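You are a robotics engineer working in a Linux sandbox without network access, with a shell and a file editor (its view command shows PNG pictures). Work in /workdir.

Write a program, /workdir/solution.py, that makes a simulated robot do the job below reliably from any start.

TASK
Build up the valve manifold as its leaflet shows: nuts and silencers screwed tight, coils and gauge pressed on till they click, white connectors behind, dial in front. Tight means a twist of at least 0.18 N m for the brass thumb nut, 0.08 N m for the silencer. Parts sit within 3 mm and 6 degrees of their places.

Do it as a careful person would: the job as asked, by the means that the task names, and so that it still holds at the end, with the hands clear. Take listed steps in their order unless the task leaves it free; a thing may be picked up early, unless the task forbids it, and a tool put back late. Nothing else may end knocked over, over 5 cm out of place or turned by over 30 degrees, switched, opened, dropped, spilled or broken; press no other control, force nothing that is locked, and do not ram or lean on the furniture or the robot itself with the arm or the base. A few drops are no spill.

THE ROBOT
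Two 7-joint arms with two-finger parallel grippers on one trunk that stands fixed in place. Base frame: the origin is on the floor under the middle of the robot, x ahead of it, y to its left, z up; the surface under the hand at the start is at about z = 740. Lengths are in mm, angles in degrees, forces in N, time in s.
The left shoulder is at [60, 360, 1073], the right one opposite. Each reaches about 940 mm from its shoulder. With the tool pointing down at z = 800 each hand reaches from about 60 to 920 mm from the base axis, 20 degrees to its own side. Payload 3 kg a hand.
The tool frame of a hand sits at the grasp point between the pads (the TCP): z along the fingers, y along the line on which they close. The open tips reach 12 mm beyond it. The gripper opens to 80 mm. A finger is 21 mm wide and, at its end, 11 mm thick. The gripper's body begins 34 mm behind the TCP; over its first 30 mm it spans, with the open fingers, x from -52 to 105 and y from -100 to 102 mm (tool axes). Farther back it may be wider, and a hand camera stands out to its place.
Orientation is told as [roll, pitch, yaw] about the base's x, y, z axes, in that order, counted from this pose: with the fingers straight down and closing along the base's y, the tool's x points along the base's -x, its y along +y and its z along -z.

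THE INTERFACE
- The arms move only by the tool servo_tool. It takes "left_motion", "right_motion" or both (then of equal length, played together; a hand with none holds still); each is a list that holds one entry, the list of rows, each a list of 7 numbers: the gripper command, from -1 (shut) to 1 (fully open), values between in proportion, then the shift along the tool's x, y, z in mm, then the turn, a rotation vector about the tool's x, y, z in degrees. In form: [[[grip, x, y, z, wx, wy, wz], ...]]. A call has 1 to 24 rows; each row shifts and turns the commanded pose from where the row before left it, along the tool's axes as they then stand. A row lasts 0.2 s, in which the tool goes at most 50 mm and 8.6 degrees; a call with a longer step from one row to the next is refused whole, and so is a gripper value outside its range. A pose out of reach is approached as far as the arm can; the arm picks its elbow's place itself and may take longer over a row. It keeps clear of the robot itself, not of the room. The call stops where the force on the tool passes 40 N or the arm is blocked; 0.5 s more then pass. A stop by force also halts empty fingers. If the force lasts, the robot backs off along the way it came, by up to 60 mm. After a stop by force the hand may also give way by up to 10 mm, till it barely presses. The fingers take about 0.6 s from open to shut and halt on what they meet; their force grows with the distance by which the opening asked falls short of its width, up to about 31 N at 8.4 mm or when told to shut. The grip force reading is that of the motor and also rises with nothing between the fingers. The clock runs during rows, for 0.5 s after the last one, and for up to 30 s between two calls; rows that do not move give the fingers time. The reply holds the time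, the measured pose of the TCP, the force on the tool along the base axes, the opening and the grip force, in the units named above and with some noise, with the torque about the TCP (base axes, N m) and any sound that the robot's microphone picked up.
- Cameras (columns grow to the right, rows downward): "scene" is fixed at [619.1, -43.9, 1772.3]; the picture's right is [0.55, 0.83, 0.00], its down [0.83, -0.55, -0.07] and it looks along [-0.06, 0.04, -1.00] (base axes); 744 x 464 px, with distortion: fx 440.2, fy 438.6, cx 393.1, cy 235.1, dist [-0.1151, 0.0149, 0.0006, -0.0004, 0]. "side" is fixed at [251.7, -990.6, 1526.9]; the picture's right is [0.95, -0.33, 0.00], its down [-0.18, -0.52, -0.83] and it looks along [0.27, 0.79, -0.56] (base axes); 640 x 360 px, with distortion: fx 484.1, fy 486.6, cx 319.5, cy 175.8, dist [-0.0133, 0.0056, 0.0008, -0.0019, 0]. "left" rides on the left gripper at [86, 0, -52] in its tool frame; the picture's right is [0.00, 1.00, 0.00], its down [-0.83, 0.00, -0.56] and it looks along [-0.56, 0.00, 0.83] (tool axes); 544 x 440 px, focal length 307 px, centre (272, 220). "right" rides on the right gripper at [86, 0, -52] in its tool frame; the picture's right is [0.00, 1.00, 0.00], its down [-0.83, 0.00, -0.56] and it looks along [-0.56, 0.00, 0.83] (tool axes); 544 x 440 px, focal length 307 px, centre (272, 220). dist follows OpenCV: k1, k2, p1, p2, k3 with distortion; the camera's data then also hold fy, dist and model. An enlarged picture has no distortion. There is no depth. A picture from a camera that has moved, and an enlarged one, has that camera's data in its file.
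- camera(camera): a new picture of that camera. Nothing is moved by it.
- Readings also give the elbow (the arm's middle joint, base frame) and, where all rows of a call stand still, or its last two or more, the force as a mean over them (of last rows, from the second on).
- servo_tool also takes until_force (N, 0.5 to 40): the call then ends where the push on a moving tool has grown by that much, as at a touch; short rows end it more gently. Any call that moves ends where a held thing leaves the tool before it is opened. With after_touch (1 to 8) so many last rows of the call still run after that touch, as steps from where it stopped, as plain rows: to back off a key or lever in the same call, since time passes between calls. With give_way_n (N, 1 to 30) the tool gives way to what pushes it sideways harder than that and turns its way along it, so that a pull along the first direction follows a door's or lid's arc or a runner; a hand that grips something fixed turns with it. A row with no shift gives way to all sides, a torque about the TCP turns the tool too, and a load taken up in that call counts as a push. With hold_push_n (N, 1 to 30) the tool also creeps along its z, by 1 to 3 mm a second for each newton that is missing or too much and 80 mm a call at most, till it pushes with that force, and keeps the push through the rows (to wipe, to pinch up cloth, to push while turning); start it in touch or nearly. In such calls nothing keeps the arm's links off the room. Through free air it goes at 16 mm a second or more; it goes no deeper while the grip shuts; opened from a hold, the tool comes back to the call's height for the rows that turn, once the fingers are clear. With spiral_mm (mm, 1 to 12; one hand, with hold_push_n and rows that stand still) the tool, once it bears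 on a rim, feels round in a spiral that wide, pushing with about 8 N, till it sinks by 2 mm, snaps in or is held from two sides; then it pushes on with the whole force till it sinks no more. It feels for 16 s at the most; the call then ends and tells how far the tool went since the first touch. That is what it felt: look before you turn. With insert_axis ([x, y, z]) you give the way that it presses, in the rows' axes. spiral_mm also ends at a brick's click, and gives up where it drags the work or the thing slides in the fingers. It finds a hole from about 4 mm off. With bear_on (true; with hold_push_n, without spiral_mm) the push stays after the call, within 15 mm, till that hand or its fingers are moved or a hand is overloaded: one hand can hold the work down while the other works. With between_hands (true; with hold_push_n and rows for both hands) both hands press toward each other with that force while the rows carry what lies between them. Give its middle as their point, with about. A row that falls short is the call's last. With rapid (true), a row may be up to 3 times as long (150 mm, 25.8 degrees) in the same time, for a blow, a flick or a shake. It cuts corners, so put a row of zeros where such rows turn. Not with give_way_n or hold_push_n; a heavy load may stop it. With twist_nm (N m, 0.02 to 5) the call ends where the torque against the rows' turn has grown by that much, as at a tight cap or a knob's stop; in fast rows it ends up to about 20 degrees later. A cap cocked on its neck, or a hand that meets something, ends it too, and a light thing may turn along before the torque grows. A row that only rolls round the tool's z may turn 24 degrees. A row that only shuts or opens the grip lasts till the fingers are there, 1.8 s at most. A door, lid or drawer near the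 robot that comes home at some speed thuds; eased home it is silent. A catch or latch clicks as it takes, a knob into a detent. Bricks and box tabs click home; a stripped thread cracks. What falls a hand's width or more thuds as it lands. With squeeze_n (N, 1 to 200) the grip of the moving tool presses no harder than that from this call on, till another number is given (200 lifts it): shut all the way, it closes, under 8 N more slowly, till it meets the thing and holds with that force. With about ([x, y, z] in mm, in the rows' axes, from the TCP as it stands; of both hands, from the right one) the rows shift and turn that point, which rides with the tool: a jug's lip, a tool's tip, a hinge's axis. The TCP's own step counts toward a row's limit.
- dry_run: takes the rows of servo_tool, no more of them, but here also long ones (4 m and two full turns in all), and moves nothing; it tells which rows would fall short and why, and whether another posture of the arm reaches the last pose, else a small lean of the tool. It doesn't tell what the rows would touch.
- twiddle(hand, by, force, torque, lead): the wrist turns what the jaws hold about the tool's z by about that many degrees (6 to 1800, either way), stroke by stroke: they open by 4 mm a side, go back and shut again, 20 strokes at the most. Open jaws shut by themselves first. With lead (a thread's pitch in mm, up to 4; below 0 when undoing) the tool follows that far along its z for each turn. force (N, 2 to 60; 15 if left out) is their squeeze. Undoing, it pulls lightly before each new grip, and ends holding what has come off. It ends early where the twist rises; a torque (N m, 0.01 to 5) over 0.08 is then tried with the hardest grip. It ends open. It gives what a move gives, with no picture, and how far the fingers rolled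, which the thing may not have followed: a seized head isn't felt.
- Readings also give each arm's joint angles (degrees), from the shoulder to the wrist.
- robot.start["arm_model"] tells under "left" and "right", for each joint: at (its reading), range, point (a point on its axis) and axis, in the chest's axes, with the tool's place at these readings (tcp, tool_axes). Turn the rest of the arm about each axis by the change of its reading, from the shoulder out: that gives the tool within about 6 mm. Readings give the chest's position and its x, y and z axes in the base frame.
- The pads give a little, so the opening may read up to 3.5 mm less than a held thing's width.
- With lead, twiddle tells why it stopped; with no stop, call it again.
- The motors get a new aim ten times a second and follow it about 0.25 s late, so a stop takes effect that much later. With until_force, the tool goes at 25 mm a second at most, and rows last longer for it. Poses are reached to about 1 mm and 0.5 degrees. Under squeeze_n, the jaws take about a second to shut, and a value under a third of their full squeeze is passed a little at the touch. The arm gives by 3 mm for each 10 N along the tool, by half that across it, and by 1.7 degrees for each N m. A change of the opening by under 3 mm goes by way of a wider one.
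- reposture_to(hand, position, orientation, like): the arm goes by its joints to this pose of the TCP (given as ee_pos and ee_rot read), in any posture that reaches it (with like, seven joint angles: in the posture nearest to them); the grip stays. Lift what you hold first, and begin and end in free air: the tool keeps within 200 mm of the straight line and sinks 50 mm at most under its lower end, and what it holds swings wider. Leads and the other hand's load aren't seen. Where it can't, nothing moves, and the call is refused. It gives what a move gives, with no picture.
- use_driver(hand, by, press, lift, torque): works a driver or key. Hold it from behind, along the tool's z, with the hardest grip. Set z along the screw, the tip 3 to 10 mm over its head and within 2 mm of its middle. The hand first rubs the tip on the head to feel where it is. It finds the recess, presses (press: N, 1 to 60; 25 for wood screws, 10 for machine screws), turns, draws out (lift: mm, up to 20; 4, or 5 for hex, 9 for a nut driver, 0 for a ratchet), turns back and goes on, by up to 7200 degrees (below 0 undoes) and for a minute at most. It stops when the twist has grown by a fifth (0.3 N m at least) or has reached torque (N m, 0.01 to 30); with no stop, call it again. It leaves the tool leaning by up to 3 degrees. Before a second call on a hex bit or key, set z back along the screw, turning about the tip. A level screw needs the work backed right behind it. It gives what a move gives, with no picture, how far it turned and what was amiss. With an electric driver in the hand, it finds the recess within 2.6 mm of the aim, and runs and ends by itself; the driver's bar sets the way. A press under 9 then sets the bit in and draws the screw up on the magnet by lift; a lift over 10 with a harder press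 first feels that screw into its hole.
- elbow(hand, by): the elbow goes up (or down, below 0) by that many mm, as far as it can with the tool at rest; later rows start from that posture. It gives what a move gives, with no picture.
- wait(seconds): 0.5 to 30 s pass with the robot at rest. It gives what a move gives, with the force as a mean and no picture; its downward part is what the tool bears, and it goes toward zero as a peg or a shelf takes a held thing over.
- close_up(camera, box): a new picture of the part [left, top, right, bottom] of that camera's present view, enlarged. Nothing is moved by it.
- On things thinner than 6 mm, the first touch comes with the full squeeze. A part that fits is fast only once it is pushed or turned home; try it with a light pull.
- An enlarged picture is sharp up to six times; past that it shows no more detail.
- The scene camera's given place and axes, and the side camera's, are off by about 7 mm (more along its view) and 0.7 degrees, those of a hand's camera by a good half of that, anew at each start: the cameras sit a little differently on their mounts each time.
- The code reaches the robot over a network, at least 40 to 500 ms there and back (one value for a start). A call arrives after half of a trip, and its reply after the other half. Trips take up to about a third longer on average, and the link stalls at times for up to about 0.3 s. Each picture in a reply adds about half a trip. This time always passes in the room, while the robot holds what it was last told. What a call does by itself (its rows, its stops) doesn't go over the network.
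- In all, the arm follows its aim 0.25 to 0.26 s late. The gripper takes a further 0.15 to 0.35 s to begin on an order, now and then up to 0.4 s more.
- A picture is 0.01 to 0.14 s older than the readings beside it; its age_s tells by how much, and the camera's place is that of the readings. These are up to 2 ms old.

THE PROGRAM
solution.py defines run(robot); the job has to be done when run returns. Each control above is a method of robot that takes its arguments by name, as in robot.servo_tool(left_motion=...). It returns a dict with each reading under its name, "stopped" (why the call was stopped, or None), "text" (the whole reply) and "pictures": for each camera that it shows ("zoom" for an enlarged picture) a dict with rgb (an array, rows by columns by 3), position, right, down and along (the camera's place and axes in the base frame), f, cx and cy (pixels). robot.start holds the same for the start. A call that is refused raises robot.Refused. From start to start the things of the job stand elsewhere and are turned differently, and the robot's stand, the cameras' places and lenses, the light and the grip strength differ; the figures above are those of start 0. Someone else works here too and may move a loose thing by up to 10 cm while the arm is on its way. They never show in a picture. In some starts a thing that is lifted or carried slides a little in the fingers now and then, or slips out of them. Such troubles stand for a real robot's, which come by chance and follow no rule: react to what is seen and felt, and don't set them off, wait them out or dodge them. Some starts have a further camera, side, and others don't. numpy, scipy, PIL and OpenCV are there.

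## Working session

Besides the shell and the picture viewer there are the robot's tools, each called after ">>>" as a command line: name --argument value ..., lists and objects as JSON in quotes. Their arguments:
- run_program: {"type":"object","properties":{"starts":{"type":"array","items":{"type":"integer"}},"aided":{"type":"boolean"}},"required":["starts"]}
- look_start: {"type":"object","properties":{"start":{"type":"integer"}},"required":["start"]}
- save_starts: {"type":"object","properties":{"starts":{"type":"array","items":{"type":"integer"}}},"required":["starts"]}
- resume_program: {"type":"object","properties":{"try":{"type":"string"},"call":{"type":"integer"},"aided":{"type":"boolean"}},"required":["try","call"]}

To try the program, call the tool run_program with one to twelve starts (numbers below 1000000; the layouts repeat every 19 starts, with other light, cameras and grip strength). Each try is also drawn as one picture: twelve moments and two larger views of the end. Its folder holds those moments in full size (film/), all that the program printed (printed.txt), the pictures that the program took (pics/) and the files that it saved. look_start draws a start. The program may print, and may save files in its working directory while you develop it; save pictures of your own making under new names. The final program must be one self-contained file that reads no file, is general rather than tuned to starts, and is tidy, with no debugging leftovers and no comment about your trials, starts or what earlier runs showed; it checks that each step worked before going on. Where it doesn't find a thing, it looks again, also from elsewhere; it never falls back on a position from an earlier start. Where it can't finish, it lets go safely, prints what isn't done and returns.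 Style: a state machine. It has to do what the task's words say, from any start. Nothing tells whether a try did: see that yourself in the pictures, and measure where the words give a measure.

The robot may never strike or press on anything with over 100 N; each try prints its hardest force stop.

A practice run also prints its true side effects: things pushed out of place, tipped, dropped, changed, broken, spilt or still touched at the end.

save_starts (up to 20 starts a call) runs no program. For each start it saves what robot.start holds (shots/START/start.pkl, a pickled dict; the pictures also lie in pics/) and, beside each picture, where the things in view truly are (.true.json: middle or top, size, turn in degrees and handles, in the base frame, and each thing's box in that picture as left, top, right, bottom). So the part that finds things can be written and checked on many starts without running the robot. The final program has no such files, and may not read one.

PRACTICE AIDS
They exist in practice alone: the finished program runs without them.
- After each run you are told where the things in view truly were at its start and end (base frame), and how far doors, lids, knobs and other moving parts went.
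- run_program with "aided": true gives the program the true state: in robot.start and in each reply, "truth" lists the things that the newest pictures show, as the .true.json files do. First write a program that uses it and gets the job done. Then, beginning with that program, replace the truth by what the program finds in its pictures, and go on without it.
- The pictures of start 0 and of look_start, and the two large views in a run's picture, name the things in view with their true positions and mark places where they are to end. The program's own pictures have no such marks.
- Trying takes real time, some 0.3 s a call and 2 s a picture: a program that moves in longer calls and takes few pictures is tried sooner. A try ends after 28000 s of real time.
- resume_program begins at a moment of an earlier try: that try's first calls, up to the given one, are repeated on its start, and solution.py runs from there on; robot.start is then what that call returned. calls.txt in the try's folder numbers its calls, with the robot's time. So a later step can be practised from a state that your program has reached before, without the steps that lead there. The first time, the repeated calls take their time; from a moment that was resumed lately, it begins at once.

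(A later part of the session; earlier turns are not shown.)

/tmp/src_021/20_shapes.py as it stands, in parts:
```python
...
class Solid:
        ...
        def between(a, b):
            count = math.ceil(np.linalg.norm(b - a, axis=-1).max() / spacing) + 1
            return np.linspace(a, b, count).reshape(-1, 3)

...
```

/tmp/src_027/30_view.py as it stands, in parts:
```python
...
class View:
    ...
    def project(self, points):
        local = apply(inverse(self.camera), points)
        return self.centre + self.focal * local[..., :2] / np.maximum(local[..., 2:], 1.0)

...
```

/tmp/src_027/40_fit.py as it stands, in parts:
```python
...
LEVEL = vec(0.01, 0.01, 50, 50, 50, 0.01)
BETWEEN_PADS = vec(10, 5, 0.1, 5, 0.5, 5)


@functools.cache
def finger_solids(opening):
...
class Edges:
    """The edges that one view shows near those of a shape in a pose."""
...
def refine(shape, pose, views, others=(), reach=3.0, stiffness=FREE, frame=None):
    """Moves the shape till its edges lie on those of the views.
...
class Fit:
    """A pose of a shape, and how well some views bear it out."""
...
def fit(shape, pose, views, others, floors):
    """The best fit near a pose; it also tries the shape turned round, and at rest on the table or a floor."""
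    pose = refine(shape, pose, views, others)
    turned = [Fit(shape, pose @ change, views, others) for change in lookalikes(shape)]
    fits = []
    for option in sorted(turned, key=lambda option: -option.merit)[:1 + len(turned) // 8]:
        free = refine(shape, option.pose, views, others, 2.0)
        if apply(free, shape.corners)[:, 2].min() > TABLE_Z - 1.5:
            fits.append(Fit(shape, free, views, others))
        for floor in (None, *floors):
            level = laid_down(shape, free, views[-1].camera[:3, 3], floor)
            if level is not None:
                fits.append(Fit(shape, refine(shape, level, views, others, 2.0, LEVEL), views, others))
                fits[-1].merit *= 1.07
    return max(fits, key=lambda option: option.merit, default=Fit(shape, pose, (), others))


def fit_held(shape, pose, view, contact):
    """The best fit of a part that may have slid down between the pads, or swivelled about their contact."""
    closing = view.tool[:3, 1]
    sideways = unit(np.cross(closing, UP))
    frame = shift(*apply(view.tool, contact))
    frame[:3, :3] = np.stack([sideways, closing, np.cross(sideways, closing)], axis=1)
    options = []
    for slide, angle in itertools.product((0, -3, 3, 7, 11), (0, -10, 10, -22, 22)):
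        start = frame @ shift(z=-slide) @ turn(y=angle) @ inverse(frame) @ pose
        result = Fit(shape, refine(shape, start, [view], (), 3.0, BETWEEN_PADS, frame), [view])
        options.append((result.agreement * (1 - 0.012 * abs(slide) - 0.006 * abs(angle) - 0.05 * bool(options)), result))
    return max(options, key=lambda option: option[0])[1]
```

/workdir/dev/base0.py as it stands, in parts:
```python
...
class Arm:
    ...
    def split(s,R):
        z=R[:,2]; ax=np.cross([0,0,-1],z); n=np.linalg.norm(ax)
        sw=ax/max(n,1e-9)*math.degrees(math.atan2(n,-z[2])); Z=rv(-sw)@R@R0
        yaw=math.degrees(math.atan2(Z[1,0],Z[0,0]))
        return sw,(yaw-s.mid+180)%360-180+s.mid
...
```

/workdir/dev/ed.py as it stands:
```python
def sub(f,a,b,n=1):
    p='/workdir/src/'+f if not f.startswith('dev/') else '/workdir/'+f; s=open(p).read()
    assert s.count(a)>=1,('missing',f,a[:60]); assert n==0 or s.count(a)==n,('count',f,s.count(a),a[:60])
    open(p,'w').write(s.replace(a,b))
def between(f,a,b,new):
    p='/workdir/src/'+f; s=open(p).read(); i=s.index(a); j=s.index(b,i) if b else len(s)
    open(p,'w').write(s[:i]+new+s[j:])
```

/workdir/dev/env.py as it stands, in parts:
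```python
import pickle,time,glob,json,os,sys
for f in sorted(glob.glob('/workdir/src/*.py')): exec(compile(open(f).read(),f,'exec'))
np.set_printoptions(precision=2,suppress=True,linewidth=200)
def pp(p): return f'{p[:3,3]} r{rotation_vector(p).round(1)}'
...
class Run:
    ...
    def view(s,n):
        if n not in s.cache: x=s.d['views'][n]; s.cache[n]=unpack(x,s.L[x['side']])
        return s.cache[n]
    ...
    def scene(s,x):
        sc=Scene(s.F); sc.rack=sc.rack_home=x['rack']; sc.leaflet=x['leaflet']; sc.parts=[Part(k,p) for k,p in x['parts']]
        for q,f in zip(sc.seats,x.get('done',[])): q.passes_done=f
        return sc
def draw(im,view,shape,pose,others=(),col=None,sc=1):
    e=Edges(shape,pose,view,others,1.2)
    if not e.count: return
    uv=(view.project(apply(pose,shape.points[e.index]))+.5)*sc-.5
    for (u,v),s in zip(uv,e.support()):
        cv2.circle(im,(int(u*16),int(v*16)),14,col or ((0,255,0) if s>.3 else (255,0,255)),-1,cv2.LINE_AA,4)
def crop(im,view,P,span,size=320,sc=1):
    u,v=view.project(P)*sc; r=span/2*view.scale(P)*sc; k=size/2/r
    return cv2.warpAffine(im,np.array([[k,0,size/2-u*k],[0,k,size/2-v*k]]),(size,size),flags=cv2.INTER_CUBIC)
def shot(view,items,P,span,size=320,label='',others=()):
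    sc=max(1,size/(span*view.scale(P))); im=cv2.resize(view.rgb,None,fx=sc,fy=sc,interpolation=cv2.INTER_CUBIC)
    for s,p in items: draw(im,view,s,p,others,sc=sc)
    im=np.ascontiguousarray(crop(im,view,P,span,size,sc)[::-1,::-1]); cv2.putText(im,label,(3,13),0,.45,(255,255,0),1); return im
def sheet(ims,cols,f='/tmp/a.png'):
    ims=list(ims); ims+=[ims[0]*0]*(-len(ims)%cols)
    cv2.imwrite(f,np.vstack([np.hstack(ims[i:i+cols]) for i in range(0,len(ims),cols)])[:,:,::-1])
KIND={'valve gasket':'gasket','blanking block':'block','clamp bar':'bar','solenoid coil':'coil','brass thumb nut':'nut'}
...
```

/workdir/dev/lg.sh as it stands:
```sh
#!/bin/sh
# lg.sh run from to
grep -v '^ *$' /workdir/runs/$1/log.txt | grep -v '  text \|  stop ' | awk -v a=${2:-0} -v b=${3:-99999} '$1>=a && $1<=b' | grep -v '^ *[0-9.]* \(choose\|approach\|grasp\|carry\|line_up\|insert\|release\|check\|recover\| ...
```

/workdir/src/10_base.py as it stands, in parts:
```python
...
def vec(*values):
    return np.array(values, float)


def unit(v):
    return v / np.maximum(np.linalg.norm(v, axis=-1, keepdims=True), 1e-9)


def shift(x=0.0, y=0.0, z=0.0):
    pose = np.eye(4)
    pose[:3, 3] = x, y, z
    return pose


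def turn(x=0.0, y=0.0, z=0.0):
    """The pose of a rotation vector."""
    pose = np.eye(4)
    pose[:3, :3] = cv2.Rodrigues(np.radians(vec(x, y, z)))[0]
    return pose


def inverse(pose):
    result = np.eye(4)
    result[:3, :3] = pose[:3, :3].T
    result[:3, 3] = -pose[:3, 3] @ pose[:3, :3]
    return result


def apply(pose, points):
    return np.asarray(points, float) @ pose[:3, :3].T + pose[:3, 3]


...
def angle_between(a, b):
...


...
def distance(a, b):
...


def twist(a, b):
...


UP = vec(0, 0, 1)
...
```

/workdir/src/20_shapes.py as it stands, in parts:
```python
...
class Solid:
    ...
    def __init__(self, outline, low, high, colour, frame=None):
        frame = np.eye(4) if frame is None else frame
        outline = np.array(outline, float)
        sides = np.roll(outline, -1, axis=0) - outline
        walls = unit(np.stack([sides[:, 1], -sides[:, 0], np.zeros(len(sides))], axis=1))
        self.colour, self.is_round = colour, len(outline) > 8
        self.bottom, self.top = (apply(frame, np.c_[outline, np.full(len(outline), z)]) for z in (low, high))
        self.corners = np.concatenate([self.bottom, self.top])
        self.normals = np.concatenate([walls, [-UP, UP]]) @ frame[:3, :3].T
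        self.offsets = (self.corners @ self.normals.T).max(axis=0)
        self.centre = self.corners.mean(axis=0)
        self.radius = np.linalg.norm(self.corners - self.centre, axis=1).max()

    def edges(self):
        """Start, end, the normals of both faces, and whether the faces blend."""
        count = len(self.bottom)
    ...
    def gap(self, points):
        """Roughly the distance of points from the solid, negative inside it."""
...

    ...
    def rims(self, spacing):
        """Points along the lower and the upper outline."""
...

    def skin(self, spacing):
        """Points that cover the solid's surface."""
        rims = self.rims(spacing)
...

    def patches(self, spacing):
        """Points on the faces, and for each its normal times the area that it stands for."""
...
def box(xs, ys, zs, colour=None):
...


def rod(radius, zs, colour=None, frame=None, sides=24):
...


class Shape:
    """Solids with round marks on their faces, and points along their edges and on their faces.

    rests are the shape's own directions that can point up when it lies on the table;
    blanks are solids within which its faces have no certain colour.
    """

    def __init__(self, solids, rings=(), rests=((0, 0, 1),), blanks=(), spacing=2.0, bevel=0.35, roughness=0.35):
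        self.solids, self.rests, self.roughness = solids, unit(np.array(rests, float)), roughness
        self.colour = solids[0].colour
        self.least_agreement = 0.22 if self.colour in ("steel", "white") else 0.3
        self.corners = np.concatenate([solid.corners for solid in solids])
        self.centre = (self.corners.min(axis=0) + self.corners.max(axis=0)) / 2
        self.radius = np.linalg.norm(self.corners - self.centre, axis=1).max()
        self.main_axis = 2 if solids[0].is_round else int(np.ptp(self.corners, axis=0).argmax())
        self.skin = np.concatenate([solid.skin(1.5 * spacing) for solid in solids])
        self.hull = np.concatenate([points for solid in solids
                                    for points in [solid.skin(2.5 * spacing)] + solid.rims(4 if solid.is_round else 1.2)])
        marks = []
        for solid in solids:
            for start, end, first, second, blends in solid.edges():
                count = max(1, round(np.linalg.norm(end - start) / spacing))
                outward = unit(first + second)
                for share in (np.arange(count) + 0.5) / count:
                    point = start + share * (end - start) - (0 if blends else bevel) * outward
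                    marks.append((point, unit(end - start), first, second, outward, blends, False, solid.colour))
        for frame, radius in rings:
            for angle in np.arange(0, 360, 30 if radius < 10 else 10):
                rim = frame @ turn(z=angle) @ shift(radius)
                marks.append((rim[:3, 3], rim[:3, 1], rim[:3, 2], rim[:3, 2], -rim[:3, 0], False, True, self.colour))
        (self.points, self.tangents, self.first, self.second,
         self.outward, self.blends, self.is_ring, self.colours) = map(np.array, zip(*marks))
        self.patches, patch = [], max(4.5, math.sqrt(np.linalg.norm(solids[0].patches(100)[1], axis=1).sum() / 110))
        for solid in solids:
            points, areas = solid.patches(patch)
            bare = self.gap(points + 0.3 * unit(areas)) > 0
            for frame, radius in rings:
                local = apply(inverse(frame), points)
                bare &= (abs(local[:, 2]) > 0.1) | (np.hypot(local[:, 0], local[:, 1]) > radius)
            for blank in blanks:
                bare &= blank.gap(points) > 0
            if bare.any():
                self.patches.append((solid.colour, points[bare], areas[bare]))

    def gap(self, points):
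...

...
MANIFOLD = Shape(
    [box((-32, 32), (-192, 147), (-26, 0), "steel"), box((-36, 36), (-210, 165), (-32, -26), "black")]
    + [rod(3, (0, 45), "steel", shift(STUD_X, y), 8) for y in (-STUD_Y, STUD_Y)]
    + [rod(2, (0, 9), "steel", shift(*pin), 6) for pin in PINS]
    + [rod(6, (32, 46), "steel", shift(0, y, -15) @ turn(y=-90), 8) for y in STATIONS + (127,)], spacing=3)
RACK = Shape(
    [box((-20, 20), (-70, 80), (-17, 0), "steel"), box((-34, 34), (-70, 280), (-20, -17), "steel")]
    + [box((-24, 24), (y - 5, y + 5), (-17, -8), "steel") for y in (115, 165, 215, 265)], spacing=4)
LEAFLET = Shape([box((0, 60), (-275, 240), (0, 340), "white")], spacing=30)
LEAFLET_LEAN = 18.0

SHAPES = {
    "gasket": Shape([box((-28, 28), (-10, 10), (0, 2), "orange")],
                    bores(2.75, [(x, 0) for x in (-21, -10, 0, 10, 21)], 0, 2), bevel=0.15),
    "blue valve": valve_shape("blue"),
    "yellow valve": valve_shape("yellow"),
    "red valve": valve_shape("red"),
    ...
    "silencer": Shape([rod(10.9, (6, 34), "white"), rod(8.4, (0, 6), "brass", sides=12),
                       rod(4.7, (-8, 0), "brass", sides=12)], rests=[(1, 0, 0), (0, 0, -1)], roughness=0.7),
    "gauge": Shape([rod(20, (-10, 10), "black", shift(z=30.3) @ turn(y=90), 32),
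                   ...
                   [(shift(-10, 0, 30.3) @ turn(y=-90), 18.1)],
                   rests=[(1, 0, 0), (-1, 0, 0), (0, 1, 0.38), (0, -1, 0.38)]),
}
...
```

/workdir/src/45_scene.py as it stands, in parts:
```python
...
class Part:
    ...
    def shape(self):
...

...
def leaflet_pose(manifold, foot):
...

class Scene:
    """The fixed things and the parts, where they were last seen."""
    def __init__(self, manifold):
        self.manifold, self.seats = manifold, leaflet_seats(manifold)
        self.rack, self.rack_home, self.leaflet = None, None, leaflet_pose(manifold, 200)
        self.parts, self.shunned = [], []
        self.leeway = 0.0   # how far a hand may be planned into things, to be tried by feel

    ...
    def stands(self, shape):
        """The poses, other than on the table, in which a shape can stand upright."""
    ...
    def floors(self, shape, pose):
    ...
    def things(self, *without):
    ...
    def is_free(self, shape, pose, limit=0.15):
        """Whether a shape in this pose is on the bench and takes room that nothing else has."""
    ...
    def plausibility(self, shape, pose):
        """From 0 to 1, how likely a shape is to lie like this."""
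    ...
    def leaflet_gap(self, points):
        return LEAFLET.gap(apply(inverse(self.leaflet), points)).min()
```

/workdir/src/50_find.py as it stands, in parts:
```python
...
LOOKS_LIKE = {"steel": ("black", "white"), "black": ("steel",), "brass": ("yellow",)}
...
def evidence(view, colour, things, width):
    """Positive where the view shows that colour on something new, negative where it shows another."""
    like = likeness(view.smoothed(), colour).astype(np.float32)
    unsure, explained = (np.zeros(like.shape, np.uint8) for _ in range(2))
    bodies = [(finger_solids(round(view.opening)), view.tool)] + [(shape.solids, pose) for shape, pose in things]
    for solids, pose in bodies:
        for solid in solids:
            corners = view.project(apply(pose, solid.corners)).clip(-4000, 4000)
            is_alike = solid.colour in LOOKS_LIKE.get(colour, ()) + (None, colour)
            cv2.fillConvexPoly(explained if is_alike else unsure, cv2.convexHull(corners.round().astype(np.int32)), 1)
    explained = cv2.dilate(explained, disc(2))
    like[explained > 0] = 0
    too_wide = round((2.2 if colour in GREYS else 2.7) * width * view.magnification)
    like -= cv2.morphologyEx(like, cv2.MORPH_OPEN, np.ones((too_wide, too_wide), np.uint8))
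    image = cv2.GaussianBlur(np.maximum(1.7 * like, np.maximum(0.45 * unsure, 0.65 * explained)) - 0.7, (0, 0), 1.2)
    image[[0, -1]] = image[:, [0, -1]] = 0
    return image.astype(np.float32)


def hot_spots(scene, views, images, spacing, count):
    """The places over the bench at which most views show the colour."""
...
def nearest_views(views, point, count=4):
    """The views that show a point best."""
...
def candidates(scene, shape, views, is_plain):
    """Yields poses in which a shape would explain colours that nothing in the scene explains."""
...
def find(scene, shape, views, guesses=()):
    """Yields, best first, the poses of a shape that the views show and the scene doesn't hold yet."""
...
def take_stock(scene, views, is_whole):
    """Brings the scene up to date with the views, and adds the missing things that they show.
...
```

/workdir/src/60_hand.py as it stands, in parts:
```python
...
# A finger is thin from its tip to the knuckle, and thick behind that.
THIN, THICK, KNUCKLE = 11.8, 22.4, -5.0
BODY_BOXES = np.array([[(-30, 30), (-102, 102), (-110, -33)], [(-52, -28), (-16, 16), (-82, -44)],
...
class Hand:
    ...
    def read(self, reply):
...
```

```bash
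cd /workdir; W=150 sh dev/lg.sh 030_start43 1150 1560 | grep -v 'joints\|also' | awk '!/ rub \[(1.6|2.3)/' | grep -v 'feel 4' | head -50; python - <<'E'
exec(open('/workdir/dev/env.py').read())
ims=[]
R=Run('030_start43')
for n in (88,):
    s=[x for x in R.snaps if n in x['views'] and x['tag']=='held'][0]; sh=SHAPES[s['kind']]; v=R.view(n)
    im=cv2.resize(v.rgb,None,fx=1.4,fy=1.4,interpolation=cv2.INTER_CUBIC); a=im.copy(); draw(a,v,sh,s['after'],sc=1.4); ims+=[im,a]
    e=Edges(sh,s['after'],v,(),1.2); print(e.count,e.total,sh.is_ring[e.index].sum(), v.project(apply(s['after'],[(0,86,8),(0,-86,8)])))
sheet(ims,2)
E
```

```text
1167.6 SUBJ bar [ 81.52 184.36 -32.05] r[-0. -0. 6.] d [ 1.08 -2.02 -1.63] 179.7 a 0.42 v [86, 87]
1167.6 8 bar left cost 0.8 w 18 28 G [-0. 6.65 14.27] r[-123.4 123.4 8.1] lean 8 8 out cpu 1.4
1177.5 feel 3 False miss [ 0.64 0.39 -0. ] F [1.3 0. 0.5] w 28.2
1179.7 grip 0 {'squeeze_n': 5} -> 17.9 5.5 [0. 0. 0.4]
1181.0 grip 0 {'squeeze_n': 200} -> 17.1 36.1 [ 0.6 -0.3 0.3]
1192.7 held d [-0.2 -0.01 0.82] r [-0.5 -0. -0. ] a 0.45 v 88
1200.3 rub [1. 0.] [-15.72 0.1 46.3 ] r[ -0. 0.6 180. ] [-0.1 0.7 2.6]
1215.1 rub [3. 0.] [-15.6 0.44 46.52] r[ 0.2 -0.2 -180. ] [-0.1 0.3 4.8]
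1216.2 at [-0.11 -0.32 20.51] r[ 0.3 0.1 -0.1] 
1217.4 held d [-0.04 -0. 0.15] r [-0.3 0. 0. ] a 0.45 v 89
1224.7 rub [1. 0.] [-16.29 1.84 46.49] r[ -0.2 -0.5 -180. ] [ 0. -0.3 1.2]
1239.0 rub [3. 0.] [-16.11 2.34 46.08] r[ -0.3 0.5 179.9] [1.4 0.1 1.1]
1240.2 at [ 0.23 -1.94 20.08] r[ 0.3 0.1 -0.2] 
1241.4 held d [-0.02 -0. 0.35] r [-0.2 0. 0. ] a 0.43 v 90
1250.0 rub [1. 0.] [-16.27 0.38 46.87] r[ 0.3 -0.3 -179.7] [ 0.5 -0.2 2.3]
1264.6 rub [3. 0.] [-16.78 0.28 46.57] r[ 0.3 -0.3 -179.6] [ 0.4 -0.9 3.4]
1265.7 at [ 1.18 -0.26 20.55] r[0.3 0.2 0.4] 
1266.9 held d [ 0.03 -0. 0.03] r [-0.3 0. -0. ] a 0.47 v 91
1266.9 TROUBLE line_up the bar can't be lined up
1266.9 put_back
1283.3 feel 3 True miss [ 0.29 -0.07 2.97] F [ 0. -0.5 -0.4] w 17.1
1290.1 search
1304.9 found bar [694.6 73.7 744.1] tilt 0 yaw 6
1304.9 stock 17 rack [170.64 -46.7 -12.13] r[ 0. -0.1 -0.2] leaflet [234. 0. -32.] r[ 0. 18. 0.] cpu 3 v [92, 93, 94]
1304.9 8 bar left cost 0.8 w 18 28 G [-0. 6.65 14.27] r[-123.4 123.4 8.1] lean 7 8 out cpu 0.2
1320.9 SUBJ bar [ 83.77 171.51 -32.05] r[ 0. -0. 5.7] d [-0.22 0.13 -0.06] 0.1 a 0.51 v [95, 96]
1320.9 8 bar left cost 0.8 w 18 28 G [-0. 6.65 14.27] r[-123.4 123.4 8.1] lean 7 8 out cpu 1.5
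1332.0 feel 3 False miss [0.15 0.56 0.01] F [ 0.3 -0.4 -1.4] w 27.6
1334.7 grip 0 {'squeeze_n': 5} -> 17.5 4.4 [ 1. -0.2 -0.8]
1335.9 grip 0 {'squeeze_n': 200} -> 17.2 37.8 [ 0.1 -0.7 0.4]
1347.5 held d [-0.2 0. 0.46] r [-0.2 -0. 0.1] a 0.52 v 97
1357.5 rub [1. 0.] [-15.45 -1.21 26.52] r[ -0.1 -0.1 -179.9] [-2.6 -0.6 2.4]
1358.8 at [-0.55 1.01 0.52] r[ 0.1 -0.1 0.1] 
1371.8 SUBJ bar [-15.01 -1.43 26. ] r[-0. 0. 0.] d [ 0.99 -1.43 -0. ] 180.0 a 0.51 v [98, 99]
1371.8 10 nut right cost 0.3 w 25.4 35.4 G [-0. 0. 18.] r[180. 0. 0.] lean 0 0 out cpu 3.0
1394.9 SUBJ nut [ 16.72 214.19 -32.1 ] r[ -0. -0. -52.8] d [-0.1 0.6 -0. ] 177.3 a 0.61 v [100, 101]
1394.9 10 nut right cost 0.3 w 25.4 35.4 G [-0. 0. 18.] r[180. 0. 0.] lean 0 0 out cpu 1.8
1405.4 feel 3 False miss [1.38 0.74 0.23] F [ 0.1 -0.3 0.5] w 35.6
1408.1 grip 0 {'squeeze_n': 5} -> 25.4 2.6 [ 0.1 0.4 -0.6]
1409.3 grip 0 {'squeeze_n': 200} -> 24.3 34.8 [0.3 0.1 0.4]
1421.9 held d [ 0. 0.11 -0.43] r [-0. 0.1 -0. ] a 0.66 v 102
1426.1 at [-0.21 0.51 6.07] r[ 0. -0.2 -0.3] 
1440.2 SUBJ nut [-16.13 -86.14 40.08] r[ -2. 0.1 -94.6] d [0.05 0.01 0.08] 85.5 a 0.63 v [103, 104]
1440.2 9 nut right cost 1.1 w 25.4 35.4 G [ 1.22 0. 19.27] r[ -0. -172.5 -0. ] lean 8 7 out cpu 1.7
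1450.0 SUBJ nut [ 40.4 -219.61 -31.47] r[ -0.7 4.3 -88.8] d [-0.15 -0.07 0.58] 178.4 a 0.53 v [105, 106]
1450.0 9 nut right cost 1.3 w 25.4 35.4 G [-0.76 0. 15.77] r[179.6 0. 11.8] lean 11 8 out cpu 3.5
1463.4 feel 3 False miss [-0.46 0.28 0.2 ] F [ 0.7 0.3 -0.2] w 35.6
1465.6 grip 0 {'squeeze_n': 5} -> 24.9 5.6 [-1.3 -0.3 0.2]
1466.8 grip 0 {'squeeze_n': 200} -> 24.2 35.7 [-0.2 0. -0.1]
1479.4 held d [0.01 0.05 0.18] r [-0.1 0.2 0. ] a 0.68 v 107
92 145 12 [[270.54 426.38]
 [298.84 -49.69]]
```

View /tmp/a.png

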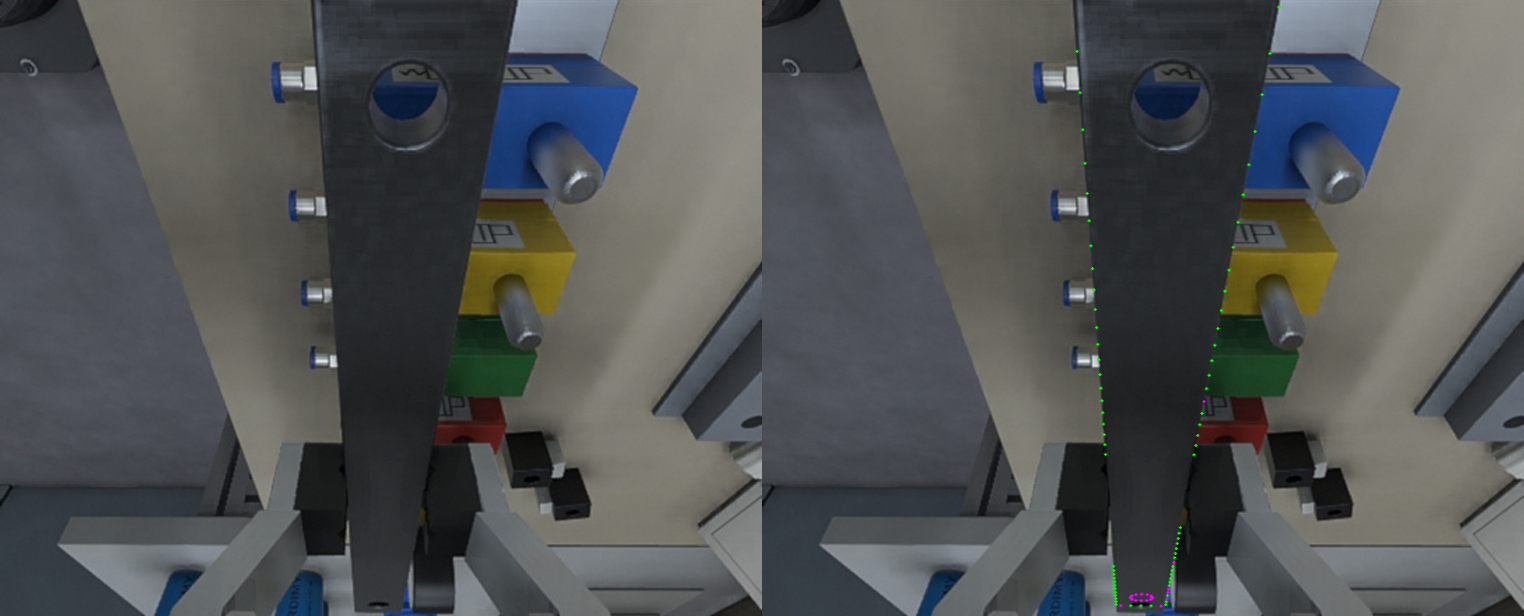

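```bash
cd /workdir; rm -rf /tmp/src_030; cp -r src /tmp/src_030; python - <<'E'
exec(open('/workdir/dev/ed.py').read())
# neighbours' leaflets
sub('20_shapes.py','''LEAFLET_LEAN = 18.0
''','''LEAFLET_LEAN = 18.0
# The room that is left to the leaflets of the workplaces to the right and the left: foot and span, from the manifold.
NEIGHBOURS = [(125, (-1000, -428)), (240, (385, 900))]
''')
sub('45_scene.py','''        self.parts, self.shunned = [], []
''','''        self.neighbours = [(box((0, 400), span, (-150, 340)), inverse(leaflet_pose(manifold, foot))) for foot, span in NEIGHBOURS]
        self.parts, self.shunned = [], []
''')
sub('45_scene.py','''        return LEAFLET.gap(apply(inverse(self.leaflet), points)).min()
''','''        return min(solid.gap(apply(back, points)).min() for solid, back in [(LEAFLET, inverse(self.leaflet)), *self.neighbours])
''')
# thin rods are covered densely
sub('20_shapes.py','''        self.hull = np.concatenate([points for solid in solids
                                    for points in [solid.skin(2.5 * spacing)] + solid.rims(4 if solid.is_round else 1.2)])
''','''        self.hull = np.concatenate([solid.skin(1.8 if solid.is_thin else 2.5 * spacing) for solid in solids]
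                                   + [rim for solid in solids for rim in solid.rims(4 if solid.is_round else 1.2)])
''')
sub('20_shapes.py','''        self.radius = np.linalg.norm(self.corners - self.centre, axis=1).max()

    def edges''','''        self.radius = np.linalg.norm(self.corners - self.centre, axis=1).max()
        self.is_thin = np.ptp(outline, axis=0).max() < 9

    def edges''')
sub('60_hand.py','11.8, 22.4, -5.0','11.8, 22.4, -4.0')
# lengthwise search
sub('40_fit.py','''    """The best fit near a pose; it also tries the shape turned round, and at rest on the table or a floor."""
    pose = refine(shape, pose, views, others)
''','''    """The best fit near a pose.

    It also tries the shape moved along its length, turned round, and at rest on the table or a floor.
    """
    pose = refine(shape, pose, views, others)
    if shape.is_flat:
        starts = [pose @ shift(*step * np.eye(3)[shape.main_axis]) for step in LENGTHWISE_STEPS]
        pose = max((Fit(shape, refine(shape, start, views, others), views, others) for start in starts),
                   key=lambda option: option.agreement).pose
''')
sub('40_fit.py','''BETWEEN_PADS = vec(10, 5, 0.1, 5, 0.5, 5)
''','''BETWEEN_PADS = vec(10, 5, 0.1, 5, 0.5, 5)
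ALONG_PADS = vec(0.05, 5, 0.1, 5, 0.5, 5)
LENGTHWISE_STEPS = (0, -5, 5, -10, 10, -15, 15, -20, 20)
''')
sub('20_shapes.py','''        self.skin = np.concatenate([solid.skin(1.5''','''        self.is_flat = np.ptp(self.corners[:, 2]) < 10
        self.skin = np.concatenate([solid.skin(1.5''')
between('40_fit.py','def fit_held','','''def fit_held(shape, pose, view, contact):
    """The best fit of a part that may have slid between the pads, or swivelled about their contact.

    One view tells little of depth, so a slide along the pads is believed only where it fits clearly better.
    """
    closing = view.tool[:3, 1]
    sideways = unit(np.cross(closing, UP))
    frame = shift(*apply(view.tool, contact))
    frame[:3, :3] = np.stack([sideways, closing, np.cross(sideways, closing)], axis=1)
    changes = [(0, drop, angle, BETWEEN_PADS) for drop in (0, -3, 3, 7, 11) for angle in (0, -10, 10, -22, 22)]
    changes += [(step, drop, 0, ALONG_PADS) for step in LENGTHWISE_STEPS for drop in (0, 4)]
    options = []
    for step, drop, angle, stiffness in changes:
        start = frame @ shift(step, 0, -drop) @ turn(y=angle) @ inverse(frame) @ pose
        result = Fit(shape, refine(shape, start, [view], (), 3.0, stiffness, frame), [view])
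        doubt = 0.05 * bool(options) + 0.012 * abs(drop) + 0.006 * abs(angle) + 0.05 * (stiffness is ALONG_PADS)
        options.append((result.agreement * (1 - doubt), result))
    return max(options, key=lambda option: option[0])[1]


''')
E
tail -c 200 src/40_fit.py | cat -A | tail -4; head -c 100 src/45_scene.py
cat > /tmp/h1.py <<'E'
exec(open('/workdir/dev/env.py').read())
for name in sys.argv[1:]:
    R=Run(name); log=[l.split() for l in open(f'/workdir/runs/{name}/log.txt')]
    for s in R.snaps:
        if s['tag']!='held': continue
        sh=SHAPES[s['kind']]; v=R.view(s['views'][0]); t0=time.time()
        r=fit_held(sh,s['before'],v,s['contact']); a0=Fit(sh,s['after'],[v]).agreement
        d=apply(r.pose,sh.centre)-apply(s['after'],sh.centre)
        at=next((' '.join(l[2:7]) for l in log if len(l)>2 and l[1]=='at' and float(l[0])>s['t']),'')
        if np.linalg.norm(d)>0.4: print(name,round(s['t']),s['kind'],'d',d,round(twist(r.pose,s['after']),1),'a',round(a0,2),round(r.agreement,2),'|',at[:30],round(time.time()-t0,1),flush=True)
        R.cache.clear()
E
export OMP_NUM_THREADS=1; (python /tmp/h1.py 030_start21 030_start43 030_start25 027_start1 027_start7 025_start3 > /tmp/o1 2>&1 &  python /tmp/h1.py 030_start29 030_start52 030_start30 027_start18 025_start15 025_start17 > /tmp/o2 2>&1; wait); cat /tmp/o1 /tmp/o2
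```

```text
        options.append((result.agreement * (1 - doubt), result))$
    return max(options, key=lambda option: option[0])[1]$
$
$
# ---------------------------------------------------------------- what is known about the bench

BE030_start21 419 gasket d [-15.7    0.29   1.35] 22.8 a 0.33 0.65 | [ 2.13 1.13 12.43] r[ 1.9
030_start21 444 gasket d [ 8.91  0.   -0.49] 1.2 a 0.34 0.39 | [ 0.62 -0.7 14.67] r[ 1.9
030_start21 469 gasket d [ 8.7  -0.05 -1.28] 1.1 a 0.34 0.41 | [ 0.56 -0.15 13.05] r[ 1.8
030_start21 494 gasket d [-20.55  -0.12  -2.86] 1.5 a 0.34 0.39 | [ 0.57 -0.77 2.15] r[-0.2 1.8
030_start21 963 block d [ 0.22  1.97 -1.23] 0.3 a 0.45 0.7 | [ 0.41 -0.01 1.61] r[-0. 1.6
030_start43 273 gasket d [-7.03  0.28 -3.35] 1.8 a 0.59 0.73 | [-0.87 -0.27 13.28] r[-0.1 -0. 1.8
030_start43 297 gasket d [-4.09  0.19 -1.95] 1.1 a 0.59 0.69 | [-0.68 0.04 13.76] r[ 0. 1.7
030_start43 320 gasket d [-6.68  0.26 -3.18] 1.7 a 0.6 0.74 | [-1.02 0.47 13.07] r[-0. -0.1 1.7
030_start43 344 gasket d [-6.54  0.3  -3.11] 1.7 a 0.59 0.73 | [-0.04 -0.03 0.27] r[-0.1 0.1 1.8
027_start1 765 red valve d [-0.46 -0.02  0.18] 0.9 a 0.46 0.55 | [-0.65 -0.28 0.86] r[ 0.1 1.8
025_start3 968 red valve d [-1.26 -0.09 -1.75] 0.5 a 0.34 0.43 | [-0.86 0.75 7.8 ] r[ 1.8
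025_start3 995 red valve d [-1.24 -0.06 -1.74] 0.6 a 0.37 0.44 | [-0.9 0.66 7.6 ] r[-0.1 1.8
025_start3 1020 red valve d [-1.22 -0.07 -1.73] 0.5 a 0.37 0.44 | [-1.05 0.74 7.74] r[ 0.2 14.4
025_start3 1046 red valve d [-1.22 -0.05 -1.72] 0.6 a 0.38 0.45 | [-0.4 0.16 3.71] r[-0.3 -0.1 2.0
025_start3 1165 red valve d [-1.33 -0.08 -1.91] 0.6 a 0.35 0.44 | [-0.4 0.16 3.71] r[-0.3 -0.1 1.9
030_start29 762 red valve d [-0.77 -0.   -1.18] 0.0 a 0.4 0.46 | [-1.15 -0.12 7.78] r[-0.3 0. 2.0
030_start29 786 red valve d [-0.59 -0.02 -0.98] 0.3 a 0.41 0.47 | [-1.22 0.27 8.07] r[0. 0. 1.9
027_start18 1106 red valve d [-1.09 -0.16 -1.71] 0.2 a 0.43 0.52 | [-0.35 0.88 3.46] r[0.2 0.1 1.9
025_start15 209 gasket d [ 3.42  0.02 -1.9 ] 0.1 a 0.45 0.61 | [ 0.53 0.46 47.56] r[0.3 1.7
025_start15 234 gasket d [ 2.15  0.01 -1.59] 1.0 a 0.57 0.64 | [ 1.39 0.34 48.56] r[0.4 1.7
025_start15 411 gasket d [ 2.08  0.   -1.53] 0.3 a 0.52 0.67 | [ 2.54 -0.97 48.24] r[-0. 1.7
025_start15 437 gasket d [ 1.8  -0.01 -1.38] 0.4 a 0.54 0.66 | [ 1.6 -2.17 48.29] r[ 1.7
025_start15 462 gasket d [ 1.71  0.   -1.42] 0.8 a 0.57 0.67 | [ 1.89 -1.76 48.1 ] 1.7
025_start15 578 gasket d [-5.07  0.07 -3.17] 1.6 a 0.54 0.6 | [ 0.52 0.83 49.86] r[ 1.6
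025_start15 902 gasket d [ 1.96  0.   -1.61] 0.5 a 0.5 0.66 | [ 1.39 0.77 47.43] r[ 1.8
025_start15 927 gasket d [ 1.72 -0.01 -1.42] 0.4 a 0.51 0.65 | [ 1.08 1.49 44.55] r[-0.1 1.8
```

```bash
cd /workdir; python - <<'E'
exec(open('/workdir/dev/ed.py').read())
sub('40_fit.py','''        options.append((result.agreement * (1 - doubt), result))
''','''        if stiffness is BETWEEN_PADS or abs(apply(result.pose - pose, shape.centre) @ sideways) > 2.5:
            options.append((result.agreement * (1 - doubt), result))
''')
sub('40_fit.py','so a slide along the pads is believed only where it fits clearly better.','so a slide along the pads is believed only if it is plain to see.')
# the rack is matt; parts may be found standing on their stems
sub('20_shapes.py','''    [box((-20, 20), (-70, 80), (-17, 0), "steel"), box((-34, 34), (-70, 280), (-20, -17), "steel")]
    + [box((-24, 24), (y - 5, y + 5), (-17, -8), "steel") for y in (115, 165, 215, 265)], spacing=4)''','''    [box((-20, 20), (-70, 80), (-17, 0), "steel"), box((-34, 34), (-70, 280), (-20, -17), "steel")]
    + [box((-24, 24), (y - 5, y + 5), (-17, -8), "steel") for y in (115, 165, 215, 265)], spacing=4)''')
sub('50_find.py','''            is_alike = solid.colour in LOOKS_LIKE.get(colour, ()) + (None, colour)
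''','''            is_alike = solid.colour in LOOKS_LIKE.get(colour, ()) * (solids is not RACK.solids) + (None, colour)
''')
sub('20_shapes.py','rests=[(1, 0, 0), (0, 0, -1)], roughness=0.7','rests=[(1, 0, 0), (0, 0, -1), (0, 0, 1)], roughness=0.7')
sub('20_shapes.py','rests=[(1, 0, 0), (-1, 0, 0), (0, 1, 0.38), (0, -1, 0.38)]','rests=[(0, 0, 1), (1, 0, 0), (-1, 0, 0), (0, 1, 0.38), (0, -1, 0.38)]')
E
cat > /tmp/g1.py <<'E'
exec(open('/workdir/dev/env.py').read())
R=Run('030_start29')
for s in [s for s in R.snaps if s['tag']=='stock'][int(sys.argv[1]):14:2]:
    sc=R.scene(s); sc.parts=[p for p in sc.parts if p.kind!='gauge']; vs=[R.view(n) for n in s['views']]; t0=time.time()
    p=next(find(sc,SHAPES['gauge'],vs,sc.stands(SHAPES['gauge'])),None)
    print(round(s['t']),len(vs),None if p is None else (pp(inverse(R.F)@p),round(Fit(SHAPES['gauge'],p,nearest_views(vs,p[:3,3]),sc.things()).agreement,2)),round(time.time()-t0),flush=True)
E
export OMP_NUM_THREADS=1; (python /tmp/g1.py 0 > /tmp/o1 2>&1 &  python /tmp/g1.py 1 > /tmp/o2 2>&1; wait); cat /tmp/o1 /tmp/o2
```

```text
98 8 None 18
381 3 None 10
870 3 ('[190.99 102.47 -18.42] r[ -1.8  -0.8 -85.8]', 0.7) 3
1884 3 None 13
1982 8 None 13
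2094 8 None 13
2210 8 None 18
142 3 ('[189.79  96.88 -15.82] r[ -0.4  -0.3 -85.2]', 0.58) 4
631 3 None 6
966 3 None 5
1925 8 None 19
2037 8 None 16
2152 8 None 14
2267 8 None 13
```

```bash
cd /workdir; cat > /tmp/g2.py <<'E'
exec(open('/workdir/dev/env.py').read())
R=Run('030_start29'); s=[s for s in R.snaps if s['tag']=='stock'][int(sys.argv[1])]
sc=R.scene(s); sc.parts=[p for p in sc.parts if p.kind!='gauge']; vs=[R.view(n) for n in s['views']]; sh=SHAPES['gauge']
width=np.median(np.ptp(sh.corners,axis=0))
ims=[evidence(v,'black',sc.things()+[(LEAFLET,sc.leaflet)],width) for v in vs]
print([apply(inverse(R.F),p).round() for p in hot_spots(sc,vs,ims,12+sh.radius/2,8)])
P=apply(R.F,(190,97,14))
out=[]
for v,im in zip(vs,ims):
    out+=[shot(v,[],P,130,200),np.repeat(crop(((im+1)*127).clip(0,255).astype(np.uint8),v,P,130,200)[::-1,::-1,None],3,2)]
sheet(out,8)
for plain in (True,False):
  for p in candidates(sc,sh,vs,plain):
    if np.linalg.norm(apply(p,sh.centre)-P)<40:
        ch=nearest_views(vs,apply(p,sh.centre)); q=refine(sh,p,ch,sc.things(),3+sh.radius/30); r=fit(sh,q,ch,sc.things(),())
        print(plain,pp(inverse(R.F)@p),sc.is_free(sh,p,.45),round(Fit(sh,q,ch,sc.things()).agreement,2),pp(inverse(R.F)@r.pose),round(r.agreement,2),sc.is_free(sh,r.pose),sc.plausibility(sh,r.pose))
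E
OMP_NUM_THREADS=1 python /tmp/g2.py 0
```

```text
[array([-112., -300.,  -30.]), array([176.,  96.,  12.]), array([ 168., -108.,  -30.]), array([-104., -268.,   12.]), array([208., 100., -11.]), array([-112., -196.,  -30.]), array([160., -80., -21.]), array([-104., -168.,   36.])]
True [191.27 101.69 -20.41] r[  -0.    -0.  -135.4] True 0.19 [190.14  96.29 -18.97] r[  -1.6    1.  -140.9] 0.19 True 1.0
True [191.41 101.17 -20.41] r[  -0.    -0.  -136.5] True 0.19 [190.28  96.24 -18.96] r[  -1.3    0.7 -140.9] 0.19 True 1.0
False [170.59  89.62  -7.74] r[ -62.7   -2.6 -136.1] True 0.22 [168.87  87.1   -6.28] r[ -59.3   -2.5 -127.1] 0.22 True 0.75
False [179.43  85.28  -8.9 ] r[ -36.2  -20.5 -122.5] True 0.24 [174.07  82.86  -8.14] r[ -51.4  -15.  -126. ] 0.23 True 0.9
False [172.04 116.67   2.36] r[ 76.1 -70.8 139.4] True 0.2 [176.83  76.47  -5.55] r[ -62.1  -47.3 -134.7] 0.19 True 0.75
False [174.58 107.08 -13.75] r[ 71.6 -30.7 159.8] True 0.19 [169.17 106.09  -6.78] r[ 80.1 -26.8 152.2] 0.19 True 0.75
False [183.15  81.97 -13.06] r[ -39.5  -31.  -112.8] True 0.21 [187.7   85.91 -13.06] r[ -27.   -27.2 -106.6] 0.21 True 0.9
False [215.04  93.71  15.56] r[  18.7 -122.6  -11.3] True 0.11 [216.75  93.28  13.1 ] r[  10.8 -137.7    8.8] 0.13 True 0.7940051917683982
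False [169.92 110.16 -12.43] r[ -66.7   59.6 -148.3] True 0.12 [190.1   72.35  -6.22] r[ -29.2  -51.9 -112.3] 0.27 True 0.75
False [207.07 110.61  15.33] r[  27.1 -126.2   42.8] True 0.12 [209.25 110.11  10.05] r[  21.7 -136.7   55.8] 0.0 True 0.9
```

View /tmp/a.png

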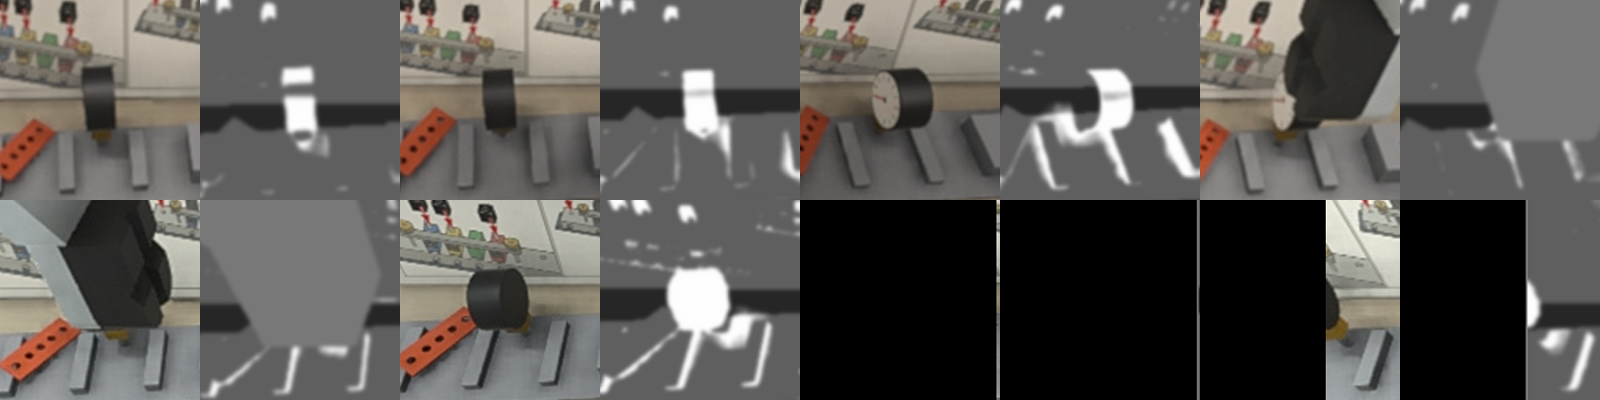

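```bash
cd /workdir; python - <<'E'
exec(open('/workdir/dev/ed.py').read())
sub('20_shapes.py','''        self.main_axis = 2 if solids[0].is_round else int(np.ptp(self.corners, axis=0).argmax())
''','''        self.main_axis = (abs(solids[0].normals[-1]) if solids[0].is_round else np.ptp(self.corners, axis=0)).argmax()
''')
sub('20_shapes.py','''            bare = self.gap(points + 0.3 * unit(areas)) > 0
            for frame, radius in rings:
                local = apply(inverse(frame), points)
                bare &= (abs(local[:, 2]) > 0.1) | (np.hypot(local[:, 0], local[:, 1]) > radius)
            for blank in blanks:
                bare &= blank.gap(points) > 0
            if bare.any():
                self.patches.append((solid.colour, points[bare], areas[bare]))
''','''            bare = self.gap(points + 0.3 * unit(areas)) > 0
            for painted in [*prints, *(rod(radius, (-0.1, 0.1), None, frame) for frame, radius in rings), solid]:
                inside = bare & (painted.gap(points) < 0.01)
                bare &= ~inside
                if painted.colour and inside.any():
                    self.patches.append((painted.colour, points[inside], areas[inside]))
''')
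sub('20_shapes.py','blanks are solids within which its faces have no certain colour.','prints are solids within which its faces have another colour, or no certain one.')
sub('20_shapes.py','blanks=','prints=',0)
sub('20_shapes.py','''(0, 1, 0.38), (0, -1, 0.38)]),''','''(0, 1, 0.38), (0, -1, 0.38)],
                   prints=[rod(17, (-1, 1), "white", shift(-10, 0, 30.3) @ turn(y=90))]),''')
E
python - <<'E'
exec(open('/workdir/dev/env.py').read())
for k,s in SHAPES.items(): print(k,s.main_axis,s.is_flat,[(c,len(p)) for c,p,_ in s.patches],len(s.hull))
print([(c,len(p)) for c,p,_ in RACK.patches],len(MANIFOLD.hull))
import glob
for f in sorted(glob.glob('/tmp/src_030/[12]*.py')): exec(open(f).read())
for k,s in SHAPES.items(): print(k,s.main_axis,[(c,len(p)) for c,p,_ in s.patches],len(s.hull))
print([(c,len(p)) for c,p,_ in RACK.patches],len(MANIFOLD.hull))
E
export OMP_NUM_THREADS=1; (python /tmp/g1.py 0 > /tmp/o1 2>&1 &  python /tmp/g1.py 1 > /tmp/o2 2>&1; wait); cat /tmp/o1 /tmp/o2
```

```text
gasket 0 True [('orange', 120)] 462
blue valve 0 False [('blue', 74), ('black', 10)] 1060
yellow valve 0 False [('yellow', 74), ('black', 10)] 1060
red valve 0 False [('red', 74), ('black', 10)] 1060
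block 0 False [('green', 114)] 590
bar 1 True [('steel', 124)] 902
nut 2 False [('brass', 48), ('brass', 24)] 384
coil 0 False [('black', 98), ('white', 21)] 676
silencer 2 False [('white', 32), ('brass', 24), ('brass', 36)] 546
gauge 0 False [('white', 48), ('black', 48), ('brass', 20), ('steel', 36)] 954
[('steel', 66), ('steel', 289), ('steel', 14), ('steel', 14), ('steel', 14), ('steel', 14)] 8489
gasket 0 [('orange', 120)] 462
blue valve 0 [('blue', 74), ('black', 10)] 884
yellow valve 0 [('yellow', 74), ('black', 10)] 884
red valve 0 [('red', 74), ('black', 10)] 884
block 0 [('green', 114)] 590
bar 1 [('steel', 124)] 902
nut 2 [('brass', 48), ('brass', 24)] 384
coil 0 [('black', 98), ('white', 21)] 676
silencer 2 [('white', 32), ('brass', 24), ('brass', 36)] 546
gauge 2 [('black', 48), ('brass', 20), ('steel', 36)] 770
[('steel', 66), ('steel', 289), ('steel', 14), ('steel', 14), ('steel', 14), ('steel', 14)] 7367
98 8 None 20
381 3 None 12
870 3 ('[190.99 102.47 -18.42] r[ -1.8  -0.8 -85.8]', 0.7) 3
1884 3 None 14
1982 8 None 15
2094 8 None 17
2210 8 None 21
142 3 ('[189.79  96.88 -15.82] r[ -0.4  -0.3 -85.2]', 0.58) 4
631 3 None 8
966 3 None 7
1925 8 None 20
2037 8 None 17
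2152 8 None 21
2267 8 None 15
```

```bash
cd /workdir; python - <<'E'
exec(open('/workdir/dev/ed.py').read())
sub('20_shapes.py','''            bare = self.gap(points + 0.3 * unit(areas)) > 0
''','''            bare = np.ones(len(points), bool)
            for other in solids:
                bare &= (other.gap(points + 0.3 * unit(areas)) > 0) | (other is solid)
''')
E
python - <<'E'
exec(open('/workdir/dev/env.py').read())
for k,s in SHAPES.items(): print(k,s.main_axis,s.is_flat,[(c,len(p)) for c,p,_ in s.patches],len(s.hull))
E
export OMP_NUM_THREADS=1; (python /tmp/g1.py 0 > /tmp/o1 2>&1 &  python /tmp/g1.py 1 > /tmp/o2 2>&1; wait); cat /tmp/o1 /tmp/o2; cat dev/t_find.py
```

```text
gasket 0 True [('orange', 120)] 462
blue valve 0 False [('blue', 74), ('black', 10)] 1060
yellow valve 0 False [('yellow', 74), ('black', 10)] 1060
red valve 0 False [('red', 74), ('black', 10)] 1060
block 0 False [('green', 114)] 590
bar 1 True [('steel', 124)] 902
nut 2 False [('brass', 80), ('brass', 24)] 384
coil 0 False [('black', 98), ('white', 21)] 676
silencer 2 False [('white', 128), ('brass', 24), ('brass', 36)] 546
gauge 0 False [('white', 48), ('black', 96), ('brass', 20), ('steel', 36)] 954
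98 8 ('[190.06  96.67 -16.42] r[  0.2  -0.2 -85.4]', 0.44) 7
381 3 ('[189.85  96.23 -15.78] r[  0.   -0.2 -85.7]', 0.45) 16
870 3 ('[190.84 101.98 -18.3 ] r[ -2.1  -0.9 -85.7]', 0.68) 3
1884 3 ('[189.23  96.43 -15.92] r[ -0.2   0.7 -85.8]', 0.49) 4
1982 8 ('[190.22  96.81 -16.63] r[  0.2  -0.1 -85.3]', 0.45) 18
2094 8 ('[190.15  97.04 -16.86] r[  0.3   0.3 -85.1]', 0.47) 6
2210 8 ('[198.62  97.19 -15.37] r[ 13.4 -12.6 -84.6]', 0.46) 20
142 3 ('[189.8   96.89 -15.82] r[ -0.4  -0.3 -85.2]', 0.58) 4
631 3 ('[198.69  92.28 -20.41] r[  0.    0.  -85.1]', 0.42) 8
966 3 None 7
1925 8 ('[189.99  97.02 -16.41] r[  0.1   0.2 -84.9]', 0.49) 7
2037 8 ('[190.56  96.96 -17.26] r[ -0.3   0.3 -85.2]', 0.55) 6
2152 8 ('[189.74  95.99 -16.18] r[ -0.6  -0.6 -85.9]', 0.46) 22
2267 8 ('[189.11  96.1  -16.12] r[ -1.    0.1 -85.6]', 0.46) 6
exec(open('/workdir/dev/env.py').read())
WANT={'blue valve':1,'yellow valve':1,'red valve':1,'block':1,'gasket':4,'nut':2,'rack':1,'coil':3,'gauge':1,'silencer':2,'bar':1}
ims=[]
for st in map(int,sys.argv[1:]):
    d=loadrun(f'/workdir/runs/008_start{st}/data.pkl'); F=d['frame']; V=d['survey']
    for L in d['lens'].values(): L.gain=colour_gain([v for v in V if v.lens is L][0],F)
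    t0=time.time(); sc=Scene(F); sc.leaflet=find_leaflet(F,V); print(st,'leaflet',(inverse(F)@sc.leaflet)[0,3].round(),round(time.time()-t0,1))
    T=[(KIND.get(t['name'],t['name']),t) for t in d['things']]
    for k,n in WANT.items():
        t0=time.time(); s=RACK if k=='rack' else SHAPES[k]; got=0
        g=[sc.rack@shift(*h) for h in RACK_HOLES] if k in('gauge','silencer') and sc.rack is not None else []
        for pose in itertools.islice(find(sc,s,V,g),n):
            got+=1
            if k=='rack': sc.rack=pose; print('  rack',(inverse(F)@pose)[:3,3],rotation_vector(pose),round(time.time()-t0,1)); continue
            p=Part(k,pose); sc.parts.append(p)
            t=min((t for kk,t in T if kk==k),key=lambda t:np.linalg.norm(p.centre-t['centre']))
            e=p.centre-t['centre']; print('  ',k[:6],e.round(1),'yaw',round((heading(pose[:3,0])-t.get('yaw',-90)-90+180)%360-180),'tilt',round(angle_between(pose[:3,2],UP)),t.get('tilt'),round(time.time()-t0,1),'s','<<<' if np.linalg.norm(e)>3 and k!='gauge' else '')
        if got<n: print('MISSING',k)
```

```bash
cd /workdir; cat > dev/t_stock.py <<'E'
exec(open('/workdir/dev/env.py').read())
for name in sys.argv[1:]:
    R=Run(name); s=[s for s in R.snaps if s['tag']=='stock'][0]; vs=[R.view(n) for n in s['views']]
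    sc=Scene(R.F); sc.leaflet=s['leaflet']; t0=time.time(); take_stock(sc,vs,True)
    T={(t['name'],*t['centre']):t for v in vs for t in (v.truth or [])}.values()
    bad=[]
    for p in sc.parts:
        ts=[t for t in T if KIND.get(t['name'],t['name'])==p.kind]
        e=min((np.linalg.norm(p.centre-t['centre']) for t in ts),default=-1)
        if e>3 or p.kind=='gauge' and not sc.floors(p.shape,p.pose): bad.append((p.kind,round(e),apply(inverse(R.F),p.centre).round().tolist(),round(angle_between(p.pose[:3,2],UP))))
    missing=collections.Counter(q.kind for q in sc.seats)-collections.Counter(p.kind for p in sc.parts)
    print(name,len(sc.parts),'was',len(s['parts']),'rack',sc.rack is not None and round(distance(sc.rack,s['rack']),1),dict(missing),bad,round(time.time()-t0),flush=True)
E
export OMP_NUM_THREADS=1; cp -r src /tmp/src_t; sed 's#/workdir/src/#/tmp/src_t/#' dev/env.py > /tmp/env_t.py; sed 's#/workdir/dev/env.py#/tmp/env_t.py#' dev/t_stock.py > /tmp/t_stock.py
nohup python /tmp/t_stock.py 030_start21 030_start25 030_start29 030_start30 030_start43 030_start52 027_start1 027_start7 027_start12 027_start18 026_start0 026_start3 026_start4 025_start8 025_start9 025_start13 025_start15 025_start17 021_start16 > /tmp/o_stock 2>&1 &
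```

```text
(no output)
```

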